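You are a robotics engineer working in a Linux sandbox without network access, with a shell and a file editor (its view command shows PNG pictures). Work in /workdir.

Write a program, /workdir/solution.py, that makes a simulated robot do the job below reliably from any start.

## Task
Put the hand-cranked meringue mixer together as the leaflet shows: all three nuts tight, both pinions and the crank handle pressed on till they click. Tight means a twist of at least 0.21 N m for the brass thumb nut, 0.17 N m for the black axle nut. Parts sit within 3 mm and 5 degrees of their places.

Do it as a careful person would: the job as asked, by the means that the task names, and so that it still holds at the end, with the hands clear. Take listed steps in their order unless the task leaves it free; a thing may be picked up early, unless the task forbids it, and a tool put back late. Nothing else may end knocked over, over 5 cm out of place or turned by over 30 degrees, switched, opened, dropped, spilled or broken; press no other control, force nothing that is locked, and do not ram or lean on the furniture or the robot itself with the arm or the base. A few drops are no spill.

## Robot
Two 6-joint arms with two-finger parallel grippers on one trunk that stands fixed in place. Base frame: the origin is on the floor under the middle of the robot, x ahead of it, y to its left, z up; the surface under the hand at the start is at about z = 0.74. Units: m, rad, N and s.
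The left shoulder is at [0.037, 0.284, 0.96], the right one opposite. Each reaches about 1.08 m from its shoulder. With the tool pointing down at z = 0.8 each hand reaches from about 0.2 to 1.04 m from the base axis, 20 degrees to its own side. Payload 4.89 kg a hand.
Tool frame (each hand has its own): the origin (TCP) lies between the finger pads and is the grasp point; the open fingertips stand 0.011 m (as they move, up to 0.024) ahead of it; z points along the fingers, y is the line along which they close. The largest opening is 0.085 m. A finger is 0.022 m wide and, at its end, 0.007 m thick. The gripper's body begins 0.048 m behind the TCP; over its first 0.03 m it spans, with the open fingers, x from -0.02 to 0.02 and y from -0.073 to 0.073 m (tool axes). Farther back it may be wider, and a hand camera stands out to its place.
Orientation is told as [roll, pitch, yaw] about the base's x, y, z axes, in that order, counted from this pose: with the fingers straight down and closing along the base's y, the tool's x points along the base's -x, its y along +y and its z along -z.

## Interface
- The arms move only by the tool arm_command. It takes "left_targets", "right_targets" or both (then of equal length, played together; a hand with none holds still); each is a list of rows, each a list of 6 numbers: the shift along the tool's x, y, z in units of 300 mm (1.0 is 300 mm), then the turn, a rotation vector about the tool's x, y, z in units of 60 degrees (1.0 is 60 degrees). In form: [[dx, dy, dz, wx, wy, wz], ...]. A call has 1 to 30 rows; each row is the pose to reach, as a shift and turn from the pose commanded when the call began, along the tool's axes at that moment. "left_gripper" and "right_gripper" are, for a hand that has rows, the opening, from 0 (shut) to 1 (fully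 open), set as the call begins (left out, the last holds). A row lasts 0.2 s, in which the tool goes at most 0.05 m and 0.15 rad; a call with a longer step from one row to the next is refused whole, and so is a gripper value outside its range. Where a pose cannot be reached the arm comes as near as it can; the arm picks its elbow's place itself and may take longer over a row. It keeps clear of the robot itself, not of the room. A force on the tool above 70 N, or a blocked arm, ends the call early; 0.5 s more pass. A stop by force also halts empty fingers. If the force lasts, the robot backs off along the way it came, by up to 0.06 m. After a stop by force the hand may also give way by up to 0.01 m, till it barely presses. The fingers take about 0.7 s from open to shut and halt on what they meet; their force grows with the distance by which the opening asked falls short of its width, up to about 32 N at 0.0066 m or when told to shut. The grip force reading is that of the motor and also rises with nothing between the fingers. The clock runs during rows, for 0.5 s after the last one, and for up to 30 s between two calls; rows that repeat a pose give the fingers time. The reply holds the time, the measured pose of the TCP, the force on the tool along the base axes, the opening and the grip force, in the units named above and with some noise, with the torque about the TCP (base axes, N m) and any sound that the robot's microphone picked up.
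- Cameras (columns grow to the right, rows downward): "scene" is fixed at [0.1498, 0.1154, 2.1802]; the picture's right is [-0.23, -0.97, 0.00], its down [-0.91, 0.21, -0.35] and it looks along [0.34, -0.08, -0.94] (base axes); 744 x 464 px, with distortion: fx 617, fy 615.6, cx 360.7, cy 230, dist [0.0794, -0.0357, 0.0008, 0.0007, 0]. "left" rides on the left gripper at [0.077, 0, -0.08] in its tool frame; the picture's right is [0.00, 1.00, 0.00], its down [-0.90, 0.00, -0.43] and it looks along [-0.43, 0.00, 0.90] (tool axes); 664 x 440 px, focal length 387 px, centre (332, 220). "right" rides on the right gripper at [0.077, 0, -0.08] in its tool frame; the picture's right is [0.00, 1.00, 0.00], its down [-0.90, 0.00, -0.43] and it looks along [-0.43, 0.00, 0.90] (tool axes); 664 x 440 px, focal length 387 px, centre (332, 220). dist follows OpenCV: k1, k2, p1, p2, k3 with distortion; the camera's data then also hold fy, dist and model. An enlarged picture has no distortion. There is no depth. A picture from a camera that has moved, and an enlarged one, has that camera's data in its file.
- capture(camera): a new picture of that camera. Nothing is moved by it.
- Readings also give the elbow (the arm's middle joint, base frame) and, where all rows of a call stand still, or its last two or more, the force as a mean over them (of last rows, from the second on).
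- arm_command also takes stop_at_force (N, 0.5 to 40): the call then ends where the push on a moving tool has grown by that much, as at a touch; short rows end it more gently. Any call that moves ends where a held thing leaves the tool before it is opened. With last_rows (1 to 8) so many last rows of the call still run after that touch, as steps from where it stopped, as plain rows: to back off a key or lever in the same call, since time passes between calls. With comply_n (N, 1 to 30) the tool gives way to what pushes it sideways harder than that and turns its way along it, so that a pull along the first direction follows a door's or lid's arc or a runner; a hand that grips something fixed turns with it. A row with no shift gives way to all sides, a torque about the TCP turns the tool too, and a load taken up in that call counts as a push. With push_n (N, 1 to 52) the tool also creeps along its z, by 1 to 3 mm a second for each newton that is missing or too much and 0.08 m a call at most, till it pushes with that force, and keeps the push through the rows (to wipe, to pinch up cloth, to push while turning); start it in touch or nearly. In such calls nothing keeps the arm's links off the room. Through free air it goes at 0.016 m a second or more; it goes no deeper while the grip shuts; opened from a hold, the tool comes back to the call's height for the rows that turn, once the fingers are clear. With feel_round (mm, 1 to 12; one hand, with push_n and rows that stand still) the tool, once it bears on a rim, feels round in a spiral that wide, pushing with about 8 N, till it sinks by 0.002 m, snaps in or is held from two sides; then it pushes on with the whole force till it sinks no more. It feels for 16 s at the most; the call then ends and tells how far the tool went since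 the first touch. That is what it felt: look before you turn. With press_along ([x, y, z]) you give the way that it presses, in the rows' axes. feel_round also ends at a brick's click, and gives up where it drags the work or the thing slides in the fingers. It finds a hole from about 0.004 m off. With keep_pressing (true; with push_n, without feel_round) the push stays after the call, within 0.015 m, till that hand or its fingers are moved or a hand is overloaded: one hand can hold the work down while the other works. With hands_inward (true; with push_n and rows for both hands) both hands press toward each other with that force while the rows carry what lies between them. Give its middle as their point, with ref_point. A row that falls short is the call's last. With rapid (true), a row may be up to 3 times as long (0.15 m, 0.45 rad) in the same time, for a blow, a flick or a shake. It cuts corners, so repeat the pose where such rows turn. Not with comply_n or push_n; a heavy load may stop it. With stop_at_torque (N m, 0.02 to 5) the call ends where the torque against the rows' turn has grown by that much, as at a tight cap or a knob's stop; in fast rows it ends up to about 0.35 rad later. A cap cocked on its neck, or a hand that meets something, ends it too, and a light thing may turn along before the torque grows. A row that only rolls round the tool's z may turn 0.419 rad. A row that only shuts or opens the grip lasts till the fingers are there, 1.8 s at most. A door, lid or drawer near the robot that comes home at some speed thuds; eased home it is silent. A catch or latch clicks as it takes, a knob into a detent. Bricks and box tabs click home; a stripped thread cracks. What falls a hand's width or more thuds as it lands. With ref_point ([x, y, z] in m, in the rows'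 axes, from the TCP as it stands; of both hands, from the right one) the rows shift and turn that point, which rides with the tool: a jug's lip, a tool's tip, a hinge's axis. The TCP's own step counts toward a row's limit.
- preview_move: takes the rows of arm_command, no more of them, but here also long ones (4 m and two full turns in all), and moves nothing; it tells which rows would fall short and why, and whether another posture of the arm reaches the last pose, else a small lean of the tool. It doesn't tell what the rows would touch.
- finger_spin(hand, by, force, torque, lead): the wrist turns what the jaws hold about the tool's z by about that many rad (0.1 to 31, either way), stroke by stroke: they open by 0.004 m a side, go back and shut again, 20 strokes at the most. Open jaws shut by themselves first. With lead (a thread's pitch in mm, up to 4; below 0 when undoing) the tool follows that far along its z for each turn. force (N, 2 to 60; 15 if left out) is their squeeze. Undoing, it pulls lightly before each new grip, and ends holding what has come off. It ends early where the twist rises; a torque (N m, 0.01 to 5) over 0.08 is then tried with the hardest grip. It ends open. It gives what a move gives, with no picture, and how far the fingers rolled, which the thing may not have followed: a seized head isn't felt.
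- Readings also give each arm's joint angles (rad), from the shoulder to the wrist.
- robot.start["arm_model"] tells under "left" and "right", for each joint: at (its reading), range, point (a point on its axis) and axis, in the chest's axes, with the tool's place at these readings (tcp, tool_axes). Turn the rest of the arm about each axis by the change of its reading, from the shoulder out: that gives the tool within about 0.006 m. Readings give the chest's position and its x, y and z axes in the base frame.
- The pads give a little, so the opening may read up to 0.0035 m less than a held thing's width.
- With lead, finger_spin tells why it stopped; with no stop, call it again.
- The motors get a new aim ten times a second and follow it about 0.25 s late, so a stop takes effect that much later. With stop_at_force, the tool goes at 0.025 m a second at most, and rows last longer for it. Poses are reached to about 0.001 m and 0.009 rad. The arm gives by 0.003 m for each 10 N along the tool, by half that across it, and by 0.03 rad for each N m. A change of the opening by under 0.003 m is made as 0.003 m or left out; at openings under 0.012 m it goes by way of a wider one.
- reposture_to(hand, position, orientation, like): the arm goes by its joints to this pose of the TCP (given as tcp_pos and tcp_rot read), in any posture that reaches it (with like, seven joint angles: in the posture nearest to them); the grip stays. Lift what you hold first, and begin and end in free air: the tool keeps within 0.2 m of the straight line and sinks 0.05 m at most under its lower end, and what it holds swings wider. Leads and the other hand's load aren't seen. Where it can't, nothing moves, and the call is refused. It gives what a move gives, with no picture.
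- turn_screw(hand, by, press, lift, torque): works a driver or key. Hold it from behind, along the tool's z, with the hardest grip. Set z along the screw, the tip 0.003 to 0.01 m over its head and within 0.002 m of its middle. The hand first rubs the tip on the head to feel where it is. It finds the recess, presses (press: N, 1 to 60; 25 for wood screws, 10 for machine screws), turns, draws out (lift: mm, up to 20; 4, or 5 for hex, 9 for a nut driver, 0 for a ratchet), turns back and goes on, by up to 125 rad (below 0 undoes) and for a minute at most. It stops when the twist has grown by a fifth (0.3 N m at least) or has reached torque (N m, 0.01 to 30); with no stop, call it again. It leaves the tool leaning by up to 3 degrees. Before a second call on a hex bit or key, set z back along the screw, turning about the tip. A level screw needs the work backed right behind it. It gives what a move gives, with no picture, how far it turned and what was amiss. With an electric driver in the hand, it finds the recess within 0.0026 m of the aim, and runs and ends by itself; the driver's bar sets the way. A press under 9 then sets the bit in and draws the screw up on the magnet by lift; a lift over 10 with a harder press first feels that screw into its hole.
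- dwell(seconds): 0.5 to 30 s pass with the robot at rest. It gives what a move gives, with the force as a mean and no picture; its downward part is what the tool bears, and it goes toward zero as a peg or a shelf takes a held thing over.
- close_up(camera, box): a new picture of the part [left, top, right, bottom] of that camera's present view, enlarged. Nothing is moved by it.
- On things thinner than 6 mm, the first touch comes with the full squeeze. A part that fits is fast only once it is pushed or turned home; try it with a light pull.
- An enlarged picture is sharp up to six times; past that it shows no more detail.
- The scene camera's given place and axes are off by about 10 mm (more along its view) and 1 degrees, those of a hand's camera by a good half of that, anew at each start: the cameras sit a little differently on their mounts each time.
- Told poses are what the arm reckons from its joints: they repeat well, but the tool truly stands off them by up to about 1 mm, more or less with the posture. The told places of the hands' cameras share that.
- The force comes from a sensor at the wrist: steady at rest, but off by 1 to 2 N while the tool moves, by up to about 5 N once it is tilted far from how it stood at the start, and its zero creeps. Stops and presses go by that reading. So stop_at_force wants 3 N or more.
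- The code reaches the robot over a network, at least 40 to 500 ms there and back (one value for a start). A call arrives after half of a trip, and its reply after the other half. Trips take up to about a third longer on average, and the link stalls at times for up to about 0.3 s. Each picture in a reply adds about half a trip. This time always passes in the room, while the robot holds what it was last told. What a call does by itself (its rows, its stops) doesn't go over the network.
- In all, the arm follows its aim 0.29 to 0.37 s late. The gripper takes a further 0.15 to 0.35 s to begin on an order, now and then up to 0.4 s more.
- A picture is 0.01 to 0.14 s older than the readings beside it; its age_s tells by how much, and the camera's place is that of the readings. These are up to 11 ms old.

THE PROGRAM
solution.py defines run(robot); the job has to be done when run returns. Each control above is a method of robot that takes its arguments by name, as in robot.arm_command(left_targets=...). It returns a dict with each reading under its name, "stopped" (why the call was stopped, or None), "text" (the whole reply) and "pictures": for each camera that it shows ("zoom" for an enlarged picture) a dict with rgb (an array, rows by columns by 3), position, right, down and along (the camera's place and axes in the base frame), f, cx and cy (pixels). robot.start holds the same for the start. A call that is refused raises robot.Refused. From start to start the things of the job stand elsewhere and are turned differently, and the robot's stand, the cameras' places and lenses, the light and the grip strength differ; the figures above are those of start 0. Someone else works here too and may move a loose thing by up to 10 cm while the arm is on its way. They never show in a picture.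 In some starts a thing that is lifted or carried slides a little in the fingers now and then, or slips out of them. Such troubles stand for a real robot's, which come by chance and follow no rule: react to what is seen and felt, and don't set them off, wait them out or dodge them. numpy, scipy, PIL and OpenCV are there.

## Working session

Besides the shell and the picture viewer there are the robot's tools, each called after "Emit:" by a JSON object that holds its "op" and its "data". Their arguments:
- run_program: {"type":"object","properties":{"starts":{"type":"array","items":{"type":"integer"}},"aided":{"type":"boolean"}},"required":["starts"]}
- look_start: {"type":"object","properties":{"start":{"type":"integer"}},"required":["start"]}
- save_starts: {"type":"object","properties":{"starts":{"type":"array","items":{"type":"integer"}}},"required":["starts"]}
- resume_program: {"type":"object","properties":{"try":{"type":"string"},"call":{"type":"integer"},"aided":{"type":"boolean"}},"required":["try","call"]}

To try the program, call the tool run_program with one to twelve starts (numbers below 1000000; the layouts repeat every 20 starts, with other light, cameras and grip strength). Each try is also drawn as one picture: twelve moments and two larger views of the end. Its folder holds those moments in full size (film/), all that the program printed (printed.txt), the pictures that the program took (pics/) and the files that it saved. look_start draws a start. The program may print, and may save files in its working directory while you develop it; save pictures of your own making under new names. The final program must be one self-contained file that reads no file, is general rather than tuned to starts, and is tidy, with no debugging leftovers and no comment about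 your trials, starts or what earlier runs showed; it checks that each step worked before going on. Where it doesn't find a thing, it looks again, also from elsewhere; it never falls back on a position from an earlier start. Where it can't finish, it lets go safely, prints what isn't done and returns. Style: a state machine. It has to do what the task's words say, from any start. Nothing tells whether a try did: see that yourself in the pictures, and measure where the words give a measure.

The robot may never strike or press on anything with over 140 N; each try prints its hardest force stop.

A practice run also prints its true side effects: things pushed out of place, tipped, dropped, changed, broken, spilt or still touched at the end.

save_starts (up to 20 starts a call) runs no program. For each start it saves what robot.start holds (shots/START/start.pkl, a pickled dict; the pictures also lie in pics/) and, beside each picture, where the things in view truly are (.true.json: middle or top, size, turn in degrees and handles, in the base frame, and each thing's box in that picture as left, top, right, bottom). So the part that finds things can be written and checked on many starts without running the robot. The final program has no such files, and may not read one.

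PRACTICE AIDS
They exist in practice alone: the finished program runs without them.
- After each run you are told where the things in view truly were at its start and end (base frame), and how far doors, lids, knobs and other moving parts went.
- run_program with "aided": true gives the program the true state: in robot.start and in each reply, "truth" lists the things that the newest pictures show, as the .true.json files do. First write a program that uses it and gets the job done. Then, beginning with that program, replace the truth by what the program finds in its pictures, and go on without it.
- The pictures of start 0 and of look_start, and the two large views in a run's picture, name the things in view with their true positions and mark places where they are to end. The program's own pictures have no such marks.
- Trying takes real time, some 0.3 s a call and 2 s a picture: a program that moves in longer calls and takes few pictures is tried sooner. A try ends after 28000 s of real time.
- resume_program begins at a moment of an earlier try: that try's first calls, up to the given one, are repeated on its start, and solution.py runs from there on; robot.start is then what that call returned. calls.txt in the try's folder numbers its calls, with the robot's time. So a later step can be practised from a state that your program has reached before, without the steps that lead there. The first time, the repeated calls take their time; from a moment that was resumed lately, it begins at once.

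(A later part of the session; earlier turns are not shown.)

```bash
cd /workdir && sed -n 1,330p dev/s7_plan.py
```

```text
# ---------------------------------------------------------------- the work place

RIM = 0.035
SEARCH_ORDER = ("bridge", "bowl", "ring", "gear", "beater", "handle", "thumb nut", "pinion", "cap nut", "spacer",
                "washer")


def standing(pose):
    """The pose with its tilt taken out."""
    return Pose(pose.p, turn(Z * heading(pose.R[:, 0])))


class Bench:
    """What is known to be on the table: fittings, the mixer so far (the stand first) and loose parts."""

    def __init__(self, table):
        self.table, self.leaflet, self.area = table, None, np.array([(0.2, -0.85), (1.12, 0.85)])
        self.fittings, self.mixer, self.loose, self.bare = [], [], [], np.zeros((0, 3))
        self.refuted = []

    @property
    def things(self):
        return [thing for thing in (self.leaflet, *self.fittings, *self.mixer, *self.loose) if thing]

    def screens(self, eyes, target, radius, without=()):
        """The things that may stand between a camera and a ball round the target."""
        def between(thing):
            points = thing.points[::3] - target
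            for line in (unit(eye - target) for eye in eyes):
                if np.any((points @ line > -radius / 2) & (norm(np.cross(points, line)) < radius)):
                    return True
            return False
        return [t for t in self.things if t.kind not in ("board", "leaflet") and t not in without and between(t)]

    def move_mixer(self, old, new):
        """Shifts and turns the whole mixer as one of its places went from old to new."""
        change = standing(new) @ standing(old).inv
        for thing in self.mixer:
            thing.pose = change @ thing.pose

    def find_edges(self, sights):
        """How far the table top reaches; there may be walls beyond."""
        grid = level_grid(*self.area, self.table, 0.005)
        wood = cv2.morphologyEx(np.uint8(plan_view(sights, "wood", grid) > 0.6), cv2.MORPH_OPEN, np.ones((9, 9)))
        if not wood.any():
            raise Lost("the table is not to be seen")
        seen = grid[wood > 0, :2]
        self.area = np.array([(self.area[0, 0], seen[:, 1].min()), seen.max(0)])

    def take_stock(self, sights, wanted, seat):
        """Finds the stand, the boards and the wanted loose parts; one may also be on its seat, at that height."""
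        self.loose = []
        self.find_stand(sights)
        self.find_boards(sights)
        for kind in SEARCH_ORDER:
            for ground in self.grounds() + [seat] * (kind in wanted[:1]):
                missing = wanted.count(kind) - sum(thing.kind == kind for thing in self.loose)
                if missing:
                    self.loose += self.find_parts(kind, missing, sights, ground)
        grid = level_grid((0.32, -0.56), (0.8, 0.56), self.table, 0.01)
        wood = cv2.erode(cv2.blur(plan_view(sights, "wood", grid), (3, 3)), np.ones((9, 9)), borderValue=0)
        tops = [t.pose(level_grid((-0.1, -0.1), (0.11, 0.11), BOARD, 0.02)) for t in self.fittings if t.kind == "board"]
        self.bare = np.concatenate([grid[::2, ::2][wood[::2, ::2] > 0.5], *(top.reshape(-1, 3) for top in tops)])

    def grounds(self):
        """Heights that a loose part may rest on: the table and the boards, then the ledges of the mixer."""
        ledges = {"bowl": 6, "bridge": 8, "gear": 8}
        return [self.table + BOARD / 2] + [t.pose.p[2] + ledges[t.kind] * MM for t in self.mixer if t.kind in ledges]

    def find_stand(self, sights):
        """Finds the stand where it was or where its colour shows; the rest of the mixer goes along with it."""
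        shape, fits = SHAPES["stand"], []
        spotted = [pose for _, pose in spot("stand", sights, self.table, *self.area)[:2]]
        spotted = [pose if pose.R[0, 0] > 0 else pose.spun(np.pi) for pose in spotted]
        for guess in [thing.pose for thing in self.mixer[:1]] + spotted:
            change = standing(guess) @ standing(self.mixer[0].pose).inv if self.mixer else None
            screens = [Thing(t.kind, t.shape, change @ t.pose) for t in self.mixer[1:]]
            evidence = [Evidence(s.view, None, screens) for s in best_sights(sights, guess(shape.corners), 4)]
            prior = guess, stiffness(0.01, (0.003, 0.003, 0.1))
            fits.append(fit_shape(shape, guess, evidence, (8, 5, 3, 2, 1.2), prior))
        fit = max(fits, key=lambda f: f.merit, default=None)
        if fit is None or fit.support < 0.5:
            raise Lost("the stand is not to be seen")
        self.mixer = self.mixer or [Thing("stand", shape, standing(fit.pose), 0.5 * MM)]
        self.move_mixer(self.mixer[0].pose, fit.pose)
        self.table = float(fit.pose.p[2])

    def find_boards(self, sights):
        """The two boards as the largest patches of pine; one of them carries the beaters' cups."""
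        pine = np.uint8(plan_view(sights, "pine", level_grid(*self.area, self.table + BOARD)) > 0.5)
        patches = cv2.findContours(cv2.morphologyEx(pine, cv2.MORPH_OPEN, np.ones((3, 3))), cv2.RETR_EXTERNAL,
                                   cv2.CHAIN_APPROX_SIMPLE)[0]
        self.fittings, cups = [], []
        for patch in sorted(patches, key=cv2.contourArea)[-2:]:
            middle, _, angle = cv2.minAreaRect(np.float32(patch[:, 0, ::-1] * CELL + self.area[0]))
            pose = Pose([*middle, self.table], turn(Z * wrap(np.radians(angle), np.pi / 2)))
            self.fittings.append(Thing("board", SHAPES["board"], pose, 0.5 * MM))
            cups.append([self.fit_cup(Pose(pose(at)), sights) for at in CUPS])
        for fit in max(cups, key=lambda pair: pair[0].support + pair[1].support, default=[]):
            self.fittings.append(Thing("cup", SHAPES["cup"], fit.pose, 1 * MM))

    @staticmethod
    def fit_cup(pose, sights):
        evidence = [Evidence(s.view) for s in best_sights(sights, pose(SHAPES["cup"].corners), 3)]
        return fit_shape(SHAPES["cup"], pose, evidence, (4, 3, 2), (pose, stiffness((0.003, 0.003, 0.0005), 0.002)))

    def find_parts(self, kind, count, sights, ground):
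        """The count likeliest parts of a kind; places that a close look has refuted come last."""
        shape, found, colour = SHAPES[kind], [], COLOUR_OF[kind]
        for score, guess in spot(kind, sights, ground, self.area[0] + RIM, self.area[1] - RIM)[:count + 4]:
            if score < 0.2 or sum(worth > 0.75 + 0.5 * score for worth, _ in found) >= count:
                break
            if self.taken(guess(shape.heart), colour, [thing for _, thing in found]):
                continue
            views = best_sights(sights, guess(shape.paint[::10]), 3)
            screens = self.screens([s.view.camera.p for s in views], guess(shape.heart), shape.paint_reach)
            fit = recognise(kind, guess, views, screens, 1)
            if fit and fit.likely and fit.pose(shape.corners)[:, 2].min() > self.table - 7 * MM:
                thing = Thing(kind, shape, fit.pose, 2.5 * MM)
                refuted = sum(k == kind and norm(place - thing.heart) < 0.015 for k, place in self.refuted)
                found.append((fit.support + 0.5 * score - 0.4 * refuted, thing))
        parts = []
        for _, thing in sorted(found, key=lambda f: -f[0]):
            if len(parts) < count and not self.taken(thing.heart, colour, parts):
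                parts.append(thing)
        return parts

    def taken(self, point, colour, more):
        """Whether a known thing of a like colour is already there."""
        alike = {"brown": ("brown", "copper", "red")}.get(colour, (colour,))
        return any(norm(t.points - point).min() < 9 * MM or norm(t.heart - point) < 0.05 * (t.kind == "bowl")
                   for t in self.things + more if COLOUR_OF.get(t.kind) in alike)

    def neighbours(self, part):
        """Small loose parts close to this one that have only been seen from afar."""
        return [t for t in self.loose if t is not part and t.margin > 1 * MM and t.shape.paint_reach < 0.03
                and norm(part.points - t.heart).min() < t.shape.paint_reach + 0.03]

    def free_spots(self, hand, part, near):
        """Bare places with room for the part: roomy ones, close to a point and to the hand, come first."""
        others = np.concatenate([t.points[::7, :2] for t in self.things if t is not part and t.kind != "board"])
        rooms = np.array([norm(others - place[:2]).min() for place in self.bare]) - part.shape.paint_reach
        costs = (norm(self.bare[:, :2] - near[:2]) + 0.7 * norm(self.bare[:, :2] - (0.55, 0.25 * hand.side))
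                 - 2 * np.minimum(rooms, 0.12))
        spots = []
        for k in np.argsort(costs):
            if rooms[k] > 0.04 and all(norm(self.bare[k] - other) > 0.07 for other in spots):
                spots.append(self.bare[k])
        return spots[:6]


# ---------------------------------------------------------------- keeping clear

FAR = 0.02
CEILING = 1.1
MAP = 0.01


def gripper_boxes(opening, shut):
    """Low and high corners, in x, |y| and z of the tool, of boxes round the gripper as it shuts."""
    half, tip = opening / 2 / MM, fingertip(shut) / MM
    return np.moveaxis(np.array([
        [(-11, shut / 2 / MM, tip - 38), (11, half + 7.5, tip)], [(-8, half, tip - 45), (8, half + 13.5, tip - 6)],
        [(-19, half - 2, tip - 62), (19, half + 33, tip - 36)], [(-9, half, -50), (9, max(60, half + 33), -28)],
        [(-20, -9, -100), (20, 73, -47)], [(-38, -9, -190), (38, 38, -100)],
        [(-55, -9, -120), (0, 17, -78)], [(0, -9, -125), (99, 16, -82)]], np.float32) * MM, 1, 0)


def box_distance(points, low, high):
    outside = np.maximum(low - points, points - high)
    return norm(np.maximum(outside, 0)) + np.minimum(outside.max(-1), 0)


def cheapest_path(risk, levels, first, last):
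    """The cells from first to last across a map, where each step costs by its length and risk and by its climb."""
    cells = np.arange(risk.size).reshape(risk.shape)
    pairs = [(cells[:-1], cells[1:], 1), (cells[:, :-1], cells[:, 1:], 1),
             (cells[:-1, :-1], cells[1:, 1:], 1.4), (cells[:-1, 1:], cells[1:, :-1], 1.4)]
    a, b, lengths = np.concatenate([[p.ravel(), q.ravel(), np.full(p.size, length)] for p, q, length in pairs], 1)
    a, b = a.astype(int), b.astype(int)
    costs = lengths * (risk.flat[a] + risk.flat[b]) / 2 + np.abs(levels[a] - levels[b])
    before = dijkstra(sparse.csr_matrix((costs, (a, b)), (risk.size,) * 2), False, last, True)[1]
    path = [first]
    while path[-1] != last:
        path.append(before[path[-1]])
    return path


def parking(hand):
    return Pose([0.36, hand.side * 0.4, 1.02], tool_axes())


class Obstacles:
    """The things that one arm has to keep clear of."""

    def __init__(self, hand, bench, things):
        self.hand, self.table = hand, bench.table
        self.bowls = [thing.pose.p for thing in things if thing.kind == "bowl"]
        self.inward = np.array([Z, -X, Y, -Y])
        low, high = bench.area[0] + 0.01, bench.area[1] - 0.01
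        self.bounds = np.array([bench.table, -high[0], low[1], -high[1]])
        clouds = [thing.points for thing in things] or [np.full((1, 3), 9.0)]
        self.points = np.concatenate(clouds).astype(np.float32)
        self.owners = np.repeat(np.arange(len(clouds)), [len(cloud) for cloud in clouds])
        self.margins = np.array([thing.margin for thing in things] or [0])
        self.tall = self.points[self.points[:, 2] > self.table + 0.012][::5]

    def gaps(self, tool, opening, shut=None, load=None):
        """The gripper's and its load's distance to each thing and to table and walls, then the arm's to all."""
        low, high = gripper_boxes(opening, opening if shut is None else shut)
        local = (self.points - np.float32(tool.p)) @ np.float32(tool.R)
        folded = np.column_stack([local[:, 0], np.abs(local[:, 1]), local[:, 2]])
        near = np.all((folded > low.min(0) - FAR) & (folded < high.max(0) + FAR), 1)
        gaps = np.full(len(self.margins), FAR)
        np.minimum.at(gaps, self.owners[near], box_distance(folded[near, None], low, high).min(1))
        ways = (self.inward @ tool.R)[:, None]
        extents = np.minimum(low * ways, high * ways)[..., ::2].sum(2) - high[:, 1] * np.abs(ways[..., 1])
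        inmost = self.inward @ tool.p + extents.min(1)
        if load:
            inside = load.pose.inv(local)
            if load.kind != "bridge":
                inside[:, 0], inside[:, 1] = norm(inside[:, :2]), 0
            near = np.all((inside > load.shape.low - FAR) & (inside < load.shape.high + FAR), 1)
            np.minimum.at(gaps, self.owners[near], box_distance(inside[near], load.shape.low, load.shape.high))
            inmost = np.minimum(inmost, ((tool @ load.pose)(load.shape.corners) @ self.inward.T).min(0))
        return np.append(gaps - self.margins, [min(*(inmost - self.bounds), FAR), self.arm_gap(tool)])

    def arm_gap(self, tool):
        solved = self.hand.linkage.solve(tool, 0.02)
        if solved is None or abs(solved[0]) > self.hand.linkage.roll_limit - 0.15:
            return -1.0
        elbow, forearm_end, knuckle, wrist, _, forward = solved[1]
        links = [(tool.p - tool.axis * 0.17, wrist - tool.axis * 0.02), (knuckle, wrist + forward * 0.02),
                 (knuckle, forearm_end), (forearm_end, elbow)]
        other_hand = parking(self.hand).p[:2] * (1, -1)
        gaps = [wrist[0] - 0.27, norm(wrist[:2] - other_hand) - 0.25]
        for start, end in links:
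            along = np.clip((self.tall - start) @ (end - start) / norm(end - start) ** 2, 0, 1)
            gaps.append(norm(self.tall - start - along[:, None] * (end - start)).min(initial=1) - 0.065)
            gaps.append((np.array([start, end]) @ self.inward.T - self.bounds - (0.075, 0.055, 0.055, 0.055)).min())
        return min(FAR, *gaps)

    def crowding(self, *arguments):
        """A cost that grows as the gaps close, and is infinite at a touch."""
        gaps = self.gaps(*arguments)
        return np.inf if gaps.min() < 0.3 * MM else float(2 * np.sum(np.maximum(1 - gaps / (9 * MM), 0) ** 2))

    def can_reach(self, goal, load):
        with suppress(Trouble):
            return self.gaps(goal, self.hand.opening, None, load).min() > 0.012 and bool(self.route(goal, load))
        return False

    def overhead(self, pose, height):
        """A pose within reach over this one; if need be, upright and nearer to the robot."""
        upright, home = swing(pose.axis, -Z) @ pose.R, unit((self.hand.linkage.base - pose.p) * (1, 1, 0))
        options = [Pose([*pose.p[:2], height] + home * pull, R)
                   for pull, R in ((0, pose.R), (0, upright), (0.06, upright), (0.12, upright))]
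        return next((option for option in options if self.arm_gap(option) > 0.005), options[0])

    def floor(self, corner, size, turns, load):
        """For each cell of a map, the lowest height at which the tool and its load clear all, turned in these ways."""
        ground = np.full(size, self.table)
        cells = np.round((self.points[:, :2] - corner) / MAP).astype(int)
        inside = np.all((cells >= 0) & (cells < size), 1)
        np.maximum.at(ground, tuple(cells[inside].T), self.points[inside, 2])
        boxes = [np.mgrid[tuple(slice(a, b, 9j) for a, b in zip(*box))].reshape(3, -1).T
                 for box in zip(*gripper_boxes(self.hand.opening, self.hand.opening))]
        body = np.concatenate([box * (1, s, 1) for box in boxes for s in (1, -1)] + [load.points])
        body = np.concatenate([body @ R.T for R in turns])
        half = int(np.abs(body[:, :2]).max() / MAP) + 1
        hang = np.full((2 * half + 1,) * 2, -1.0)
        np.maximum.at(hang, tuple(half - np.round(body[:, :2] / MAP).astype(int).T), -body[:, 2])
        return ndimage.grey_dilation(ndimage.grey_dilation(ground, 5), structure=hang, mode="nearest")

    def low_ways(self, start, goal, load):
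        """Corners of ways on which a load would not fall far, nor into the bowl, turning evenly, late or early."""
        turning = self.hand.line(start, Pose(start.p, goal.R)) or self.hand.line(Pose(goal.p, start.R), goal)
        if turning is None:
            return
        turns = [start.R] + [pose.R for pose in turning]
        corner = np.minimum(start.p, goal.p)[:2] - 0.3
        size = tuple(np.ceil((np.abs(goal.p - start.p)[:2] + 0.6) / MAP).astype(int))
        floor = self.floor(corner, size, turns[::2] + [goal.R], load).ravel()
        places = corner + MAP * np.indices(size).reshape(2, -1).T
        risk = 1 + (floor - floor.min()) / 0.05 + 9 * (places[:, 0] < 0.38)
        for bowl in self.bowls:
            risk += 8 * (norm(places + (goal.R @ load.heart - bowl)[:2]) < 0.07)
        first, last = (np.argmin(norm(places - pose.p[:2])) for pose in (start, goal))
        path = cheapest_path(risk.reshape(size), 2 * floor / MAP, first, last)
        way = ndimage.uniform_filter1d(places[path], 3, axis=0, mode="nearest")
        way[0], way[-1] = start.p[:2], goal.p[:2]
        heights = ndimage.maximum_filter1d(floor[path], 3) + 0.018
        heights[[0, -1]] = np.maximum(heights[[0, -1]], (start.p[2], goal.p[2]))
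        heights = np.minimum(np.maximum.accumulate(heights), np.maximum.accumulate(heights[::-1])[::-1])
        blend = Slerp(np.linspace(0, 1, len(turns)), Rotation.from_matrix(turns))
        stops = (*range(0, len(way) - 1, 2), len(way) - 1)
        for power in (1, 5, 0.3):
            yield [Pose([*way[k], heights[max(k - 2, 0):k + 3].max()],
                        blend((k / max(len(way) - 1, 1)) ** power).as_matrix()) for k in stops]

    def ways(self, start, goal, load):
        """The corners of ways to try: straight if it is near, low down for a load, else up, across and down."""
        if norm(goal.p - start.p) < 0.12:
            yield [], [], []
        if load and norm((goal.p - start.p)[:2]) > 0.03:
            for way in self.low_ways(start, goal, load):
                yield way[:1], way[1:], []
        lowest = max(start.p[2], goal.p[2], self.table + (0.09 if load else 0.17))
        for detour in ([], [(0.5, (start.p[1] + goal.p[1]) / 2)]):
            for z in np.arange(lowest, max(CEILING, lowest + MM), 0.02):
                near = [pose.shifted(Z * min(0.05, z - pose.p[2])) for pose in (start, goal)]
                near = [raised if self.arm_gap(raised) > 0 else pose for raised, pose in zip(near, (start, goal))]
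                across = [*(Pose([*xy, z], tool_axes()) for xy in detour), self.overhead(goal, z)]
                yield [near[0], self.overhead(start, z)], across, [near[1]]

    def route(self, goal, load=None, step=0.04):
        """The legs of a clear way to the goal, as lists of rows; long legs come to rest at their ends."""
        start, opening = self.hand.pose, self.hand.opening
        first, last = (self.gaps(pose, opening, None, load) - 2.5 * MM for pose in (start, goal))

        def legs(corners, needs):
            found = []
            for a, b, needed in zip(corners, corners[1:], needs):
                rows = self.hand.line(a, b, step)
                if not rows or any(np.any(self.gaps(row, opening, None, load) < needed) for row in rows):
                    return None
                if norm(a.p - b.p) > 0.1 * MM or len(rows) > 1 or (b is goal and not found):
                    found.append(rows + [b] * bool(a is start or b is goal or norm(a.p - b.p) > 0.03))
```

```bash
cd /workdir && sed -n 331,575p dev/s7_plan.py
```

```text
            return found

        for room in (0.011, 0.005):
            leaving, arriving = np.minimum(first, room), np.minimum(last, room)
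            crossing = np.append(np.full(len(first) - 1, room), min(first[-1], last[-1], 0.0))
            for up, across, down in self.ways(start, goal, load):
                needs = [leaving] * len(up) + [crossing] * len(across) + [arriving] * (len(down) + 1)
                if found := legs([start, *up, *across, *down, goal], needs if up else [np.minimum(leaving, arriving)]):
                    return found
        raise Trouble(f"no clear way for the {self.hand.name} hand to {goal.p.round(3)}")


def lookouts(bench, hand, thing):
    """Two tool poses from which the camera sees a thing aslant, from different sides."""
    obstacles, target = Obstacles(hand, bench, bench.things), thing.pose(thing.shape.middle)
    others = np.concatenate([t.points[::3] for t in bench.things if t is not thing and t.kind != "board"]) - target
    options = []
    for yaw in np.arange(-6, 7) * 0.42:
        R = tool_axes(yaw)
        line = R @ (np.sin(0.48), 0, -np.cos(0.48))
        for distance in np.arange(max(0.28, 3.1 * thing.shape.reach), 0.42, 0.03):
            tool = Pose(target + line * distance - R @ hand.mount.p, R)
            if tool.p[2] < CEILING and obstacles.gaps(tool, FULL_OPENING).min() > 0.015:
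                aside = norm(np.cross(others[others @ line > thing.shape.reach / 2], line)).min(initial=1)
                options.append((3 * max(1 - aside / (thing.shape.reach + 3 * MM), 0) + 3 * distance, yaw, tool))
                break
    pairs = [(a[0] + b[0] + 0.1 * abs(a[1] + b[1]) + 0.6 * abs(b[1] - a[1] - 1.68), a[2], b[2])
             for a, b in itertools.combinations(options, 2) if 0.8 < b[1] - a[1] < 3.2]
    if not pairs:
        return None
    return sorted(min(pairs, key=lambda pair: pair[0])[1:], key=lambda t: norm(rotvec(t.R @ hand.pose.R.T)))


# ---------------------------------------------------------------- choosing grasps

@dataclass(frozen=True)
class Grip:
    """Where a part is pinched (mm): its width over a band of heights, the fingertips' height, the offset of a wall.

    A part that is held by a flared wall tips by the flare (rad) as the pads close on it. A thin part's band
    reaches above it, because the fingers feel their way down to the ground beside it.
    """
    width: float
    band: tuple
    tip: float
    offset: float = 0.0
    flare: float = 0.0
    steepest: float = 1.2
    reversible: bool = False
    thin: bool = False


STEEPEST = 1.3
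STROKE = 0.05
GRIPS = {
    "ring": Grip(9.5, (4, 16), 6, 46.2, steepest=0.3),
    "bowl": Grip(4, (58, 76), 57, 60, flare=0.048, steepest=0.1),
    "bridge": Grip(9, (0.7, 8), 0.7, steepest=0.3),
    "thumb nut": Grip(29, (4, 14), 3, steepest=0.55),
    "beater": Grip(8, (89.5, 98), 89.3),
    "pinion": Grip(23, (2, 13), 2, reversible=True),
    "spacer": Grip(21, (2, 13), 2, reversible=True),
    "gear": Grip(24, (10, 22), 10, steepest=0.55),
    "washer": Grip(22, (0, 8), -2.5, steepest=0.3, reversible=True, thin=True),
    "cap nut": Grip(25, (2, 11), 2.5, steepest=0.55),
    "handle": Grip(22.5, (40, 51), 37),
}


@dataclass
class Grasp:
    """A way to take a part: the tool's pose, the part's pose to go with it, and the opening to come in with."""
    cost: float
    tool: Pose
    part: Pose
    opening: float
    style: tuple

    @property
    def held(self):
        return self.tool.inv @ self.part


def pitch_of(held):
    """How far the tool leans when the part that it holds is upright."""
    return float(np.arctan2(held.axis[0], -held.axis[2]))


def yaw_cost(R):
    return 0.12 * abs(heading(np.cross(R[:, 1], Z)))


def finger_places(grip, pitch):
    """Fingertip places (height, depth past it) at which the pads cover enough of the band, with their costs."""
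    middle, heights = np.mean(grip.band), np.linspace(*grip.band, 21)
    for rise in np.array([0, 1.7, 3.5, 6]) * (1 if abs(pitch) < 1.8 else -1):
        for depth in {middle - grip.tip, 3.0} if abs(pitch) > 0.5 else {middle - grip.tip}:
            above = heights - middle - rise
            share = np.mean((np.abs(above * np.sin(pitch)) < 10) & (depth + above * np.cos(pitch) > 0))
            if share > 0.5:
                yield (middle + rise) * MM, depth * MM, 2.5 * (1 - share) + 0.12 * abs(rise) + 0.3 * (depth == 3)


def grasps(thing):
    """All the ways to pinch a part from above or aslant, cheapest first."""
    grip, width, found = GRIPS[thing.kind], GRIPS[thing.kind].width * MM, []
    poses = [thing.pose] + [thing.pose @ Pose(Z * thing.shape.height, turn(X * np.pi))] * grip.reversible
    for pose in poses:
        closing = unit(np.cross(Z, pose.axis)) if abs(pose.axis[2]) < 0.998 else unit(np.cross(pose.axis, X))
        frame = Pose(pose.p, np.column_stack([np.cross(closing, pose.axis), closing, pose.axis]))
        frame, spins = (pose, 2) if thing.kind == "bridge" else (frame, 24)
        for spin, pitch in itertools.product(np.arange(spins) * 2 * np.pi / spins, np.radians(np.arange(-144, 145, 9))):
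            R = frame.R @ tool_axes(spin, pitch)
            lean = angle_between(R[:, 2], -Z)
            if lean > 1.2 or abs(R[2, 1]) > 0.45:
                continue
            cost = 1.5 * abs(pitch) + 0.3 * (abs(pitch) > 0.01) + lean ** 2 + 2 * abs(R[2, 1]) + yaw_cost(R)
            for (height, depth, shallow), offset, (play, tight) in itertools.product(
                    finger_places(grip, pitch), {grip.offset, -grip.offset}, ((14, 0), (8, 0.4))):
                pad = frame.spun(spin)([0, offset * MM, height])
                tool = Pose(pad + R[:, 2] * (depth - fingertip(width)), R)
                style = (pitch, height, depth, offset, spin if thing.shape.period > 6 else None)
                found.append(Grasp(cost + shallow + tight, tool, pose, width + play * MM, style))
    return sorted(found, key=lambda grasp: grasp.cost)


def release_opening(kind):
    return (GRIPS[kind].width + 11) * MM


def best_setting(obstacles, kind, tools, rise):
    """Of the tool poses that set a part down, the one with most room on its way in: (cost, pose)."""
    best = (np.inf, None)
    for tool in sorted(tools, key=lambda t: yaw_cost(t.R)):
        cost = yaw_cost(tool.R) + 0.8 * max(-tool.R[2, 0], 0)
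        for up in (0, rise / 2, rise):
            if cost < best[0]:
                cost += obstacles.crowding(tool.shifted(Z * up), release_opening(kind)) * (0.25 if up else 1)
        best = min(best, (cost, tool), key=lambda b: b[0])
    return best


def lined_up(tool, load, seat):
    """The tool pose nearest to this one that has the held part on its seat."""
    if load.shape.period > 6:
        return seat @ load.pose.inv
    R = swing(tool.R @ load.pose.axis, seat.axis) @ tool.R
    return Pose(seat.p - R @ load.pose.p, R)


def resting(R, load, place, height):
    """The tool pose nearest to these axes that has the part over a place, upright or on its side."""
    axis = R @ load.pose.axis
    R = swing(axis, Z if axis[2] > 0.7 else unit(axis * (1, 1, 0))) @ R
    part = Pose(R=R) @ load.pose
    return Pose(np.append(place[:2] - part(load.shape.heart)[:2], height - part(load.shape.corners)[:, 2].min()), R)


def tool_turns(lean):
    return [tool_axes(yaw, lean) for yaw in np.arange(-8, 8) * np.pi / 8]


def onto_seat(obstacles, load, seat, rise):
    """The best tool pose that has the held part on its seat: (cost, pose)."""
    pitch = pitch_of(load.pose)
    if abs(pitch) > GRIPS[load.kind].steepest or pitch < -0.55:
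        return np.inf, None
    turns = tool_turns(pitch)[:1 if load.shape.period > 6 else None]
    return best_setting(obstacles, load.kind, [lined_up(Pose(R=R), load, seat) for R in turns], rise)


def onto_table(obstacles, load, spots):
    """The best tool pose that has the held part on the table, upright if it can be, else on its side: (cost, pose).

    The top of a lying part must not point away from the arm, whose wrist cannot roll far enough to stand it up then.
    """
    pitch, best = pitch_of(load.pose), (np.inf, None)
    for lean, extra in ((pitch, 3), (pitch - np.sign(pitch) * np.pi / 2, 7)):
        for rank, place in enumerate(spots):
            if abs(lean) < STEEPEST and extra + 0.15 * rank < best[0]:
                away = level(heading(place - obstacles.hand.linkage.base))
                tools = [resting(R, load, place, place[2]) for R in tool_turns(lean) if R @ load.pose.axis @ away < 0.4]
                cost, tool = best_setting(obstacles, load.kind, tools, 0.04)
                best = min(best, (cost + extra + 0.15 * rank, tool), key=lambda b: b[0])
    return best


def plan_grasp(bench, hand, thing, seat, rise, spots, shuffle):
    """The cheapest grasp that takes a part to its seat, or else closer to upright on the table: (cost, grasp)."""
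    around = Obstacles(hand, bench, [t for t in bench.things if t is not thing])
    itself = Obstacles(hand, Bench(0.0), [Thing(thing.kind, thing.shape, thing.pose)])
    width, onward, best = GRIPS[thing.kind].width * MM, {}, (np.inf, None)
    for grasp in grasps(thing):
        if grasp.cost >= best[0]:
            break
        cost = grasp.cost + shuffle() + onward.get(grasp.style, 0)
        for obstacles, back, shut in ((itself, 0, None), (around, 0, width), (around, 0.045, None)):
            if cost < best[0]:
                tool = grasp.tool.shifted(-grasp.tool.axis * back)
                cost += obstacles.crowding(tool, grasp.opening, shut) * (0.5 if back else 1)
        if cost < best[0] and grasp.style not in onward:
            load = Thing(thing.kind, thing.shape, grasp.held)
            onward[grasp.style] = onto_seat(around, load, seat, rise)[0]
            if onward[grasp.style] > 3 and cost + 3 < best[0]:
                onward[grasp.style] = min(onward[grasp.style], onto_table(around, load, spots)[0])
            cost += onward[grasp.style]
        best = min(best, (cost, grasp), key=lambda b: b[0])
    return best


def rakes(thing, obstacles):
    """Strokes of the shut fingers that lead a part into the open, cheapest first: (cost, the tool on it, way)."""
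    bottom, top = np.percentile(thing.points[:, 2], (0, 100))
    walls, found = obstacles.points[obstacles.points[:, 2] > bottom + 4 * MM], []
    aim = thing.pose(Z * np.mean(GRIPS[thing.kind].band) * MM)

    def room(place):
        return np.min(norm((walls - place)[:, :2]) - 0.35 * np.minimum(walls[:, 2] - bottom, 0.12))

    for way in map(level, np.arange(16) * np.pi / 8):
        gain = min(room(aim + way * STROKE * t) - room(aim) for t in (0.4, 1)) / (0.4 * STROKE)
        for lean, share in itertools.product((0, 0.35, -0.35, 0.7, -0.7), (0.3, 0.55, 0.8)):
            for R in tool_turns(lean) if gain > 0.4 else []:
                lowest_edge = R @ (-np.sign(lean) * 0.011, 0, fingertip(0))
                tool = Pose(np.append(aim[:2], bottom + share * (top - bottom)) - lowest_edge, R)
                askew = abs(np.sin(2 * heading(way @ R)))
                found.append((3 * (share - gain) + lean ** 2 + askew + yaw_cost(R), tool, way))
    return sorted(found, key=lambda rake: rake[0])


def plan_rake(bench, hand, thing, shuffle):
    """The best way to draw a part out of a place too tight for a grasp: (cost, the tool behind it, stroke)."""
    around = Obstacles(hand, bench, [t for t in bench.things if t is not thing])
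    itself = Obstacles(hand, Bench(0.0), [Thing(thing.kind, thing.shape, thing.pose)])
    best = (np.inf, None, None)
    for cost, on, way in rakes(thing, around):
        if cost >= best[0]:
            break
        pushed = Thing(thing.kind, thing.shape, on.inv @ thing.pose.shifted(Z * 5 * MM))
        if all(around.gaps(on.shifted(way * STROKE * t), 0, None, pushed).min() > 0 for t in (0.4, 0.7, 1)):
            behind = (on.shifted(-way * back) for back in np.arange(0.006, 0.06, 0.002))
            if tool := next((t for t in behind if itself.gaps(t, 0)[0] > 1 * MM), None):
                cost += shuffle() + around.crowding(tool, 0) + around.crowding(tool.shifted(-tool.axis * 0.045), 0)
                best = min(best, (cost, tool, on.p + way * STROKE - tool.p), key=lambda b: b[0])
    return best
```

```bash
cd /workdir && sed -n 1,290p dev/s8_job.py
```

```text
# ---------------------------------------------------------------- the job

@dataclass(frozen=True)
class Step:
    """A part's way onto its host (mm): it meets its guide at entry above the seat and stops at rest above it."""
    kind: str
    host: int
    seat: tuple
    entry: float
    rest: float = 0.0
    torque: float = 0.0
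    lead: float = 0.0
    pressed: bool = False


# Hosts are counted as the mixer grows: the stand is 0, the first step's part 1.
STAND, BRIDGE, BEATERS, GEAR = 0, 3, (6, 7), 11
STEPS = (
    Step("ring", STAND, (0, 0, 16), 6),
    Step("bowl", STAND, (0, 0, 22), 10),
    Step("bridge", STAND, (0, 0, 102), 20),
    *(Step("thumb nut", STAND, (0, y, 110), 12, 8.2, torque=0.36, lead=1.25) for y in (-POST, POST)),
    *(Step("beater", BRIDGE, (0, y, -70), 78) for y in (SOCKET, -SOCKET)),
    *(Step("pinion", beater, (0, 0, 87.5), 11, 1.7, pressed=True) for beater in BEATERS),
    Step("spacer", BRIDGE, (AXLE, 0, 8), 48),
    Step("gear", BRIDGE, (AXLE, 0, 21), 35),
    Step("washer", BRIDGE, (AXLE, 0, 44), 12),
    Step("cap nut", BRIDGE, (AXLE, 0, 47), 9, 6.6, torque=0.3, lead=1.0),
    Step("handle", GEAR, (CRANK, 0, 8), 20, 1.6, pressed=True),
)
TABLE = 0.74
HOVER = 0.045
PATIENCE, SEARCHES = 14, 8
TURNS_A_CALL = 2.7


def tour(hand, offset):
    """Tool poses from which one camera sees its half of the table and, aslant, the leaflet."""
    poses = []
    for yaw, lean, distance, target in ((0, -0.7, 0.42, (0.85, 0, 0.14)), (-0.9, -0.3, 0.4, (0.8, 0, 0.04)),
                                        (-1.5, 0, 0.38, (0.74, 0, 0.04)), (0, 0, 0.36, (0.78, 0, 0.04)),
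                                        (0.9, -0.3, 0.38, (0.78, -0.03 * hand.side, 0.04)),
                                        (0, -0.35, 0.42, (0.82, 0, 0.06))):
        R = tool_axes(yaw * hand.side, lean)
        line = R @ CAMERA_ON_TOOL.R @ (0, -np.sin(0.1), np.cos(0.1))
        poses.append(Pose(Z * TABLE + target - line * distance - R @ CAMERA_ON_TOOL.p, R))
    for x, y in ((0.76, 0.34), (0.63, 0.18), (0.5, 0.36), (0.37, 0.2)):
        poses.append(Pose((x, y * hand.side, TABLE + 0.3), tool_axes()))
    return [Pose(pose.p + offset[:3], turn(Z * offset[3]) @ pose.R) for pose in poses]


class State(Enum):
    SURVEY = auto()
    FIND = auto()
    RAKE = auto()
    PICK = auto()
    CARRY = auto()
    SEAT = auto()
    SET_DOWN = auto()
    CHECK = auto()
    TIGHTEN = auto()
    PRESS = auto()
    ADVANCE = auto()
    RECOVER = auto()
    GIVE_UP = auto()
    PARK = auto()
    END = auto()


class Job:
    """The state machine: each state is the method of its name, and returns the next state."""

    def __init__(self, robot):
        readings = dict(robot.start)
        self.hands = [Hand(robot, name, readings) for name in ("left", "right")]
        self.hand, self.bench = self.hands[0], Bench(TABLE)
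        self.done = self.surveys = self.troubles = self.searches = self.attempts = 0
        self.part = self.grasp = self.trouble = None
        self.lost = True
        self.random = np.random.default_rng(0)

    def run(self):
        state = State.SURVEY
        while state is not State.END:
            try:
                state = getattr(self, state.name.lower())()
            except SETBACKS as trouble:
                print(f"Setback: {trouble}.")
                self.trouble, self.troubles = trouble, self.troubles + 1
                state = State.RECOVER if self.troubles <= PATIENCE else State.GIVE_UP

    # ------------------------------------------------------------ what the states share

    @property
    def step(self):
        return STEPS[self.done]

    @property
    def host(self):
        return self.bench.mixer[self.step.host]

    @property
    def placed(self):
        return len(self.bench.mixer) > self.done + 1

    def seat_pose(self, above=0.0):
        """The present step's seat, or a pose so many mm above it."""
        pose = self.host.pose
        return Pose(pose(np.array(self.step.seat) * MM) + Z * above * MM, standing(pose).R)

    def height(self):
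        """How far the part in the fingers is above the place where it comes to rest."""
        return (self.hand.carried.pose.p - self.seat_pose(self.step.rest).p)[2]

    def shuffle(self):
        """A chance cost, so that a step which keeps failing is tried in other ways."""
        return self.random.uniform(0, 0.4 * self.troubles)

    def obstacles(self, without=None):
        return Obstacles(self.hand, self.bench, [t for t in self.bench.things if t is not without])

    def use(self, hand):
        """Changes to a hand; the other one gets out of its way."""
        if hand is not self.hand:
            self.travel(parking(self.hand))
            self.hand = hand

    def travel(self, goal, gently=False):
        """Goes round what is known to a pose; gently, it feels along the last leg, allowing for the sensor's drift."""
        hand = self.hand
        legs = self.obstacles().route(goal, hand.load, 0.022 if hand.load else 0.04)
        last = legs.pop() + [goal] if gently else []
        reply = hand.play(sum(legs, []) + [goal] * (0 if gently else 1))
        if last and not (reply and reply["stopped"]):
            drift = 5 * angle_between(hand.pose.axis, goal.axis) + 2 * norm(rotvec(goal.R @ hand.pose.R.T))
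            reply = hand.play(last, stop_at_force=7 + min(drift, 10))
        self.check_load()
        if reply["stopped"]:
            raise Lost(f"the {hand.name} hand was stopped on its way: {reply['stopped']}")
        if norm(hand.pose.p - goal.p) > 0.008:
            raise Trouble(f"the {hand.name} hand did not get to {goal.p.round(3)}")

    def check_load(self):
        hand = self.hand
        if hand.load and hand.opening < max(0.4 * GRIPS[hand.load.kind].width - 1, 0.7) * MM:
            kind, hand.load = hand.load.kind, None
            raise Lost(f"the {kind} slipped out of the fingers")

    def sight(self, point=None, radius=1.0):
        return Sight(self.hand.look(point, radius), self.hand.tone)

    def screens(self, sights, point, radius, without):
        eyes = [sight.view.camera.p for sight in sights]
        return self.bench.screens(eyes, point, radius, [without]) + [self.hand.carried] * bool(self.hand.load)

    def look_again(self, thing, spring, point=None, radius=None):
        """A new fit of a thing that should be where it is thought to be."""
        point = thing.heart if point is None else point
        radius = radius or thing.shape.paint_reach + 0.008
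        sight = self.sight(point, radius)
        return refit(thing.kind, thing.pose, sight, self.screens([sight], point, 1.5 * radius, thing), spring)

    def look_at_load(self):
        """Measures how the part lies in the fingers."""
        hand, part = self.hand, self.hand.carried
        sight = self.sight(part.heart, part.shape.paint_reach + 0.006)
        tool = sight.view.tool
        fit = fit_in_hand(part.kind, tool @ hand.taken, sight)
        if not fit.as_expected:
            raise Askew(f"cannot make out how the {part.kind} lies in the fingers")
        hand.load.pose = tool.inv @ fit.pose
        slid = norm(hand.load.heart - hand.taken(part.shape.heart))
        if slid > 3 * MM or hand.load.pose.axis @ hand.taken.axis < 0.997:
            hand.taken = hand.load.pose

    def look_at_host(self):
        """Measures where the part's guide is; where the fingers hide it, the mixer's frame tells."""
        guide, frame = self.seat_pose(min(self.step.entry, 20)).p, self.bench.mixer[min(self.step.host, BRIDGE)]
        for thing, point, radius in ((self.host, guide, max(0.045, 1.4 * SHAPES[self.step.kind].paint_reach)),
                                     (frame, frame.heart, 0.115)):
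            loose = {"beater": (0.02, 0.02, 0.01), "gear": (0.01, 0.01, 0.2)}.get(thing.kind, (0.002, 0.002, 0.03))
            spring = stiffness((0.003, 0.003, 0.0005), loose, lever=thing.heart - thing.pose.p)
            fit = self.look_again(thing, spring, point, radius)
            if fit.as_expected and fit.count > 30:
                if thing.kind in ("stand", "bridge"):
                    self.bench.move_mixer(thing.pose, fit.pose)
                else:
                    thing.pose = fit.pose
                return
        raise Lost(f"the {self.host.kind} is not where it was")

    def look_at_crank(self):
        """Sees where the crank pin is, since the gear is free to go round."""
        gear = self.bench.mixer[GEAR]
        self.hand.grip(FULL_OPENING)
        if poses := lookouts(self.bench, self.hand, gear):
            self.travel(poses[0])
            fit = self.look_again(gear, stiffness((0.002, 0.002, 0.0005), (0.01, 0.01, 0.1)))
            gear.pose = fit.pose if fit.as_expected else gear.pose

    def sits(self, pose):
        """Whether a part at this pose is on its seat, or no higher than where it comes to rest."""
        step, seat, heart = self.step, self.seat_pose(), SHAPES[self.step.kind].heart
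        off, tilt = (pose(heart) - seat(heart)) / MM, 0.06 if step.kind in ("ring", "bowl") else 0.13
        turned = step.kind == "bridge" and angle_between(pose.R[:, 0], seat.R[:, 0]) > tilt
        return norm(off[:2]) < 2.8 and -3.5 < off[2] < step.rest + 3 and pose.axis[2] > np.cos(tilt) and not turned

    def let_go(self):
        """Opens the fingers and draws them back, clear of the part."""
        hand, part = self.hand, self.hand.carried
        hand.grip(max(release_opening(part.kind), hand.opening + 8 * MM))
        hand.load, self.part = None, Thing(part.kind, part.shape, part.pose, 1 * MM)
        self.bench.loose.append(self.part)
        self.withdraw(self.part)

    def put_down(self):
        """Lowers the part till it bears on whatever is under it, and lets go."""
        over_table = self.hand.carried.points[:, 2].min() - self.bench.table
        self.hand.shift(-Z * (over_table + 0.017), step=0.002, stop_at_force=4)
        self.let_go()

    def withdraw(self, thing):
        hand = self.hand
        behind = -hand.pose.inv(thing.points)[:, 2].min() if thing.kind != "bridge" else 0.0
        hand.retreat(max(HOVER, behind + fingertip(hand.opening) + 0.012), (-hand.pose.axis, Z))

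    def come_down_on(self, thing, tip, opening):
        """Brings the upright tool down over a part of the mixer till the fingertips are at this point."""
        obstacles = self.obstacles(thing)
        tools = [Pose(tip + Z * fingertip(opening), tool_axes(yaw)) for yaw in np.arange(-4, 5) * np.pi / 8]
        tool = min(tools, key=lambda t: obstacles.crowding(t, opening) + 3 * yaw_cost(t.R))
        self.hand.grip(opening)
        self.travel(tool.shifted(Z * 0.025), gently=True)
        self.hand.move(tool.shifted(Z * 0.02))
        return tool

    # ------------------------------------------------------------ the states

    def survey(self):
        """Looks the whole table over with both cameras, which the first round also calibrates."""
        bench, carrier = self.bench, self.hand
        self.searches += 1
        if self.searches > SEARCHES:
            return State.GIVE_UP
        offset = self.random.uniform(-1, 1, 4) * (0.04, 0.06, 0.02, 0.4) * bool(self.surveys)
        self.surveys += 1
        if self.surveys == 1:
            self.hand = self.hands[1]
        views, features = [], []
        for hand in sorted(self.hands, key=lambda h: h is not carrier):
            self.use(hand)
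            if not hand.load:
                hand.grip(FULL_OPENING)
            taken = []
            for pose in tour(hand, offset):
                if self.obstacles().can_reach(pose, hand.load):
                    self.travel(pose)
                    taken.append((hand.look(), hand.carried))
            if bench.leaflet is None:
                features.append(hand.calibrate([view for view, _ in taken]))
            views += [(hand, view, load) for view, load in taken]
        if features:
            bench.leaflet = find_leaflet(np.concatenate(features), TABLE)
        sights = [Sight(view, hand.tone, [bench.leaflet] + [load] * bool(load)) for hand, view, load in views]
        if features:
            bench.find_edges(sights)
        waiting = STEPS[len(bench.mixer[1:]) + bool(carrier.load):]
        seat = self.seat_pose(self.step.rest).p[2] if bench.mixer else bench.table
        bench.take_stock(sights, [step.kind for step in waiting], seat)
        self.lost = False
        if carrier.load:
            self.use(carrier)
        return self.resume()

    def resume(self):
        """The state that takes the present step on from where it stands."""
        if self.hand.load:
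            return State.CARRY
        if not self.placed:
            return State.FIND
        return State.TIGHTEN if self.step.torque else State.PRESS if self.step.pressed else State.ADVANCE

    def find(self):
        """Looks closely at the next part and its neighbours from two sides, and chooses a grasp."""
        bench, kind = self.bench, self.step.kind
        parts = sorted((t for t in bench.loose if t.kind == kind), key=lambda t: (t is not self.part, -t.pose.axis[2]))
        if not parts:
            raise Lost(f"no {kind} is to be seen")
```

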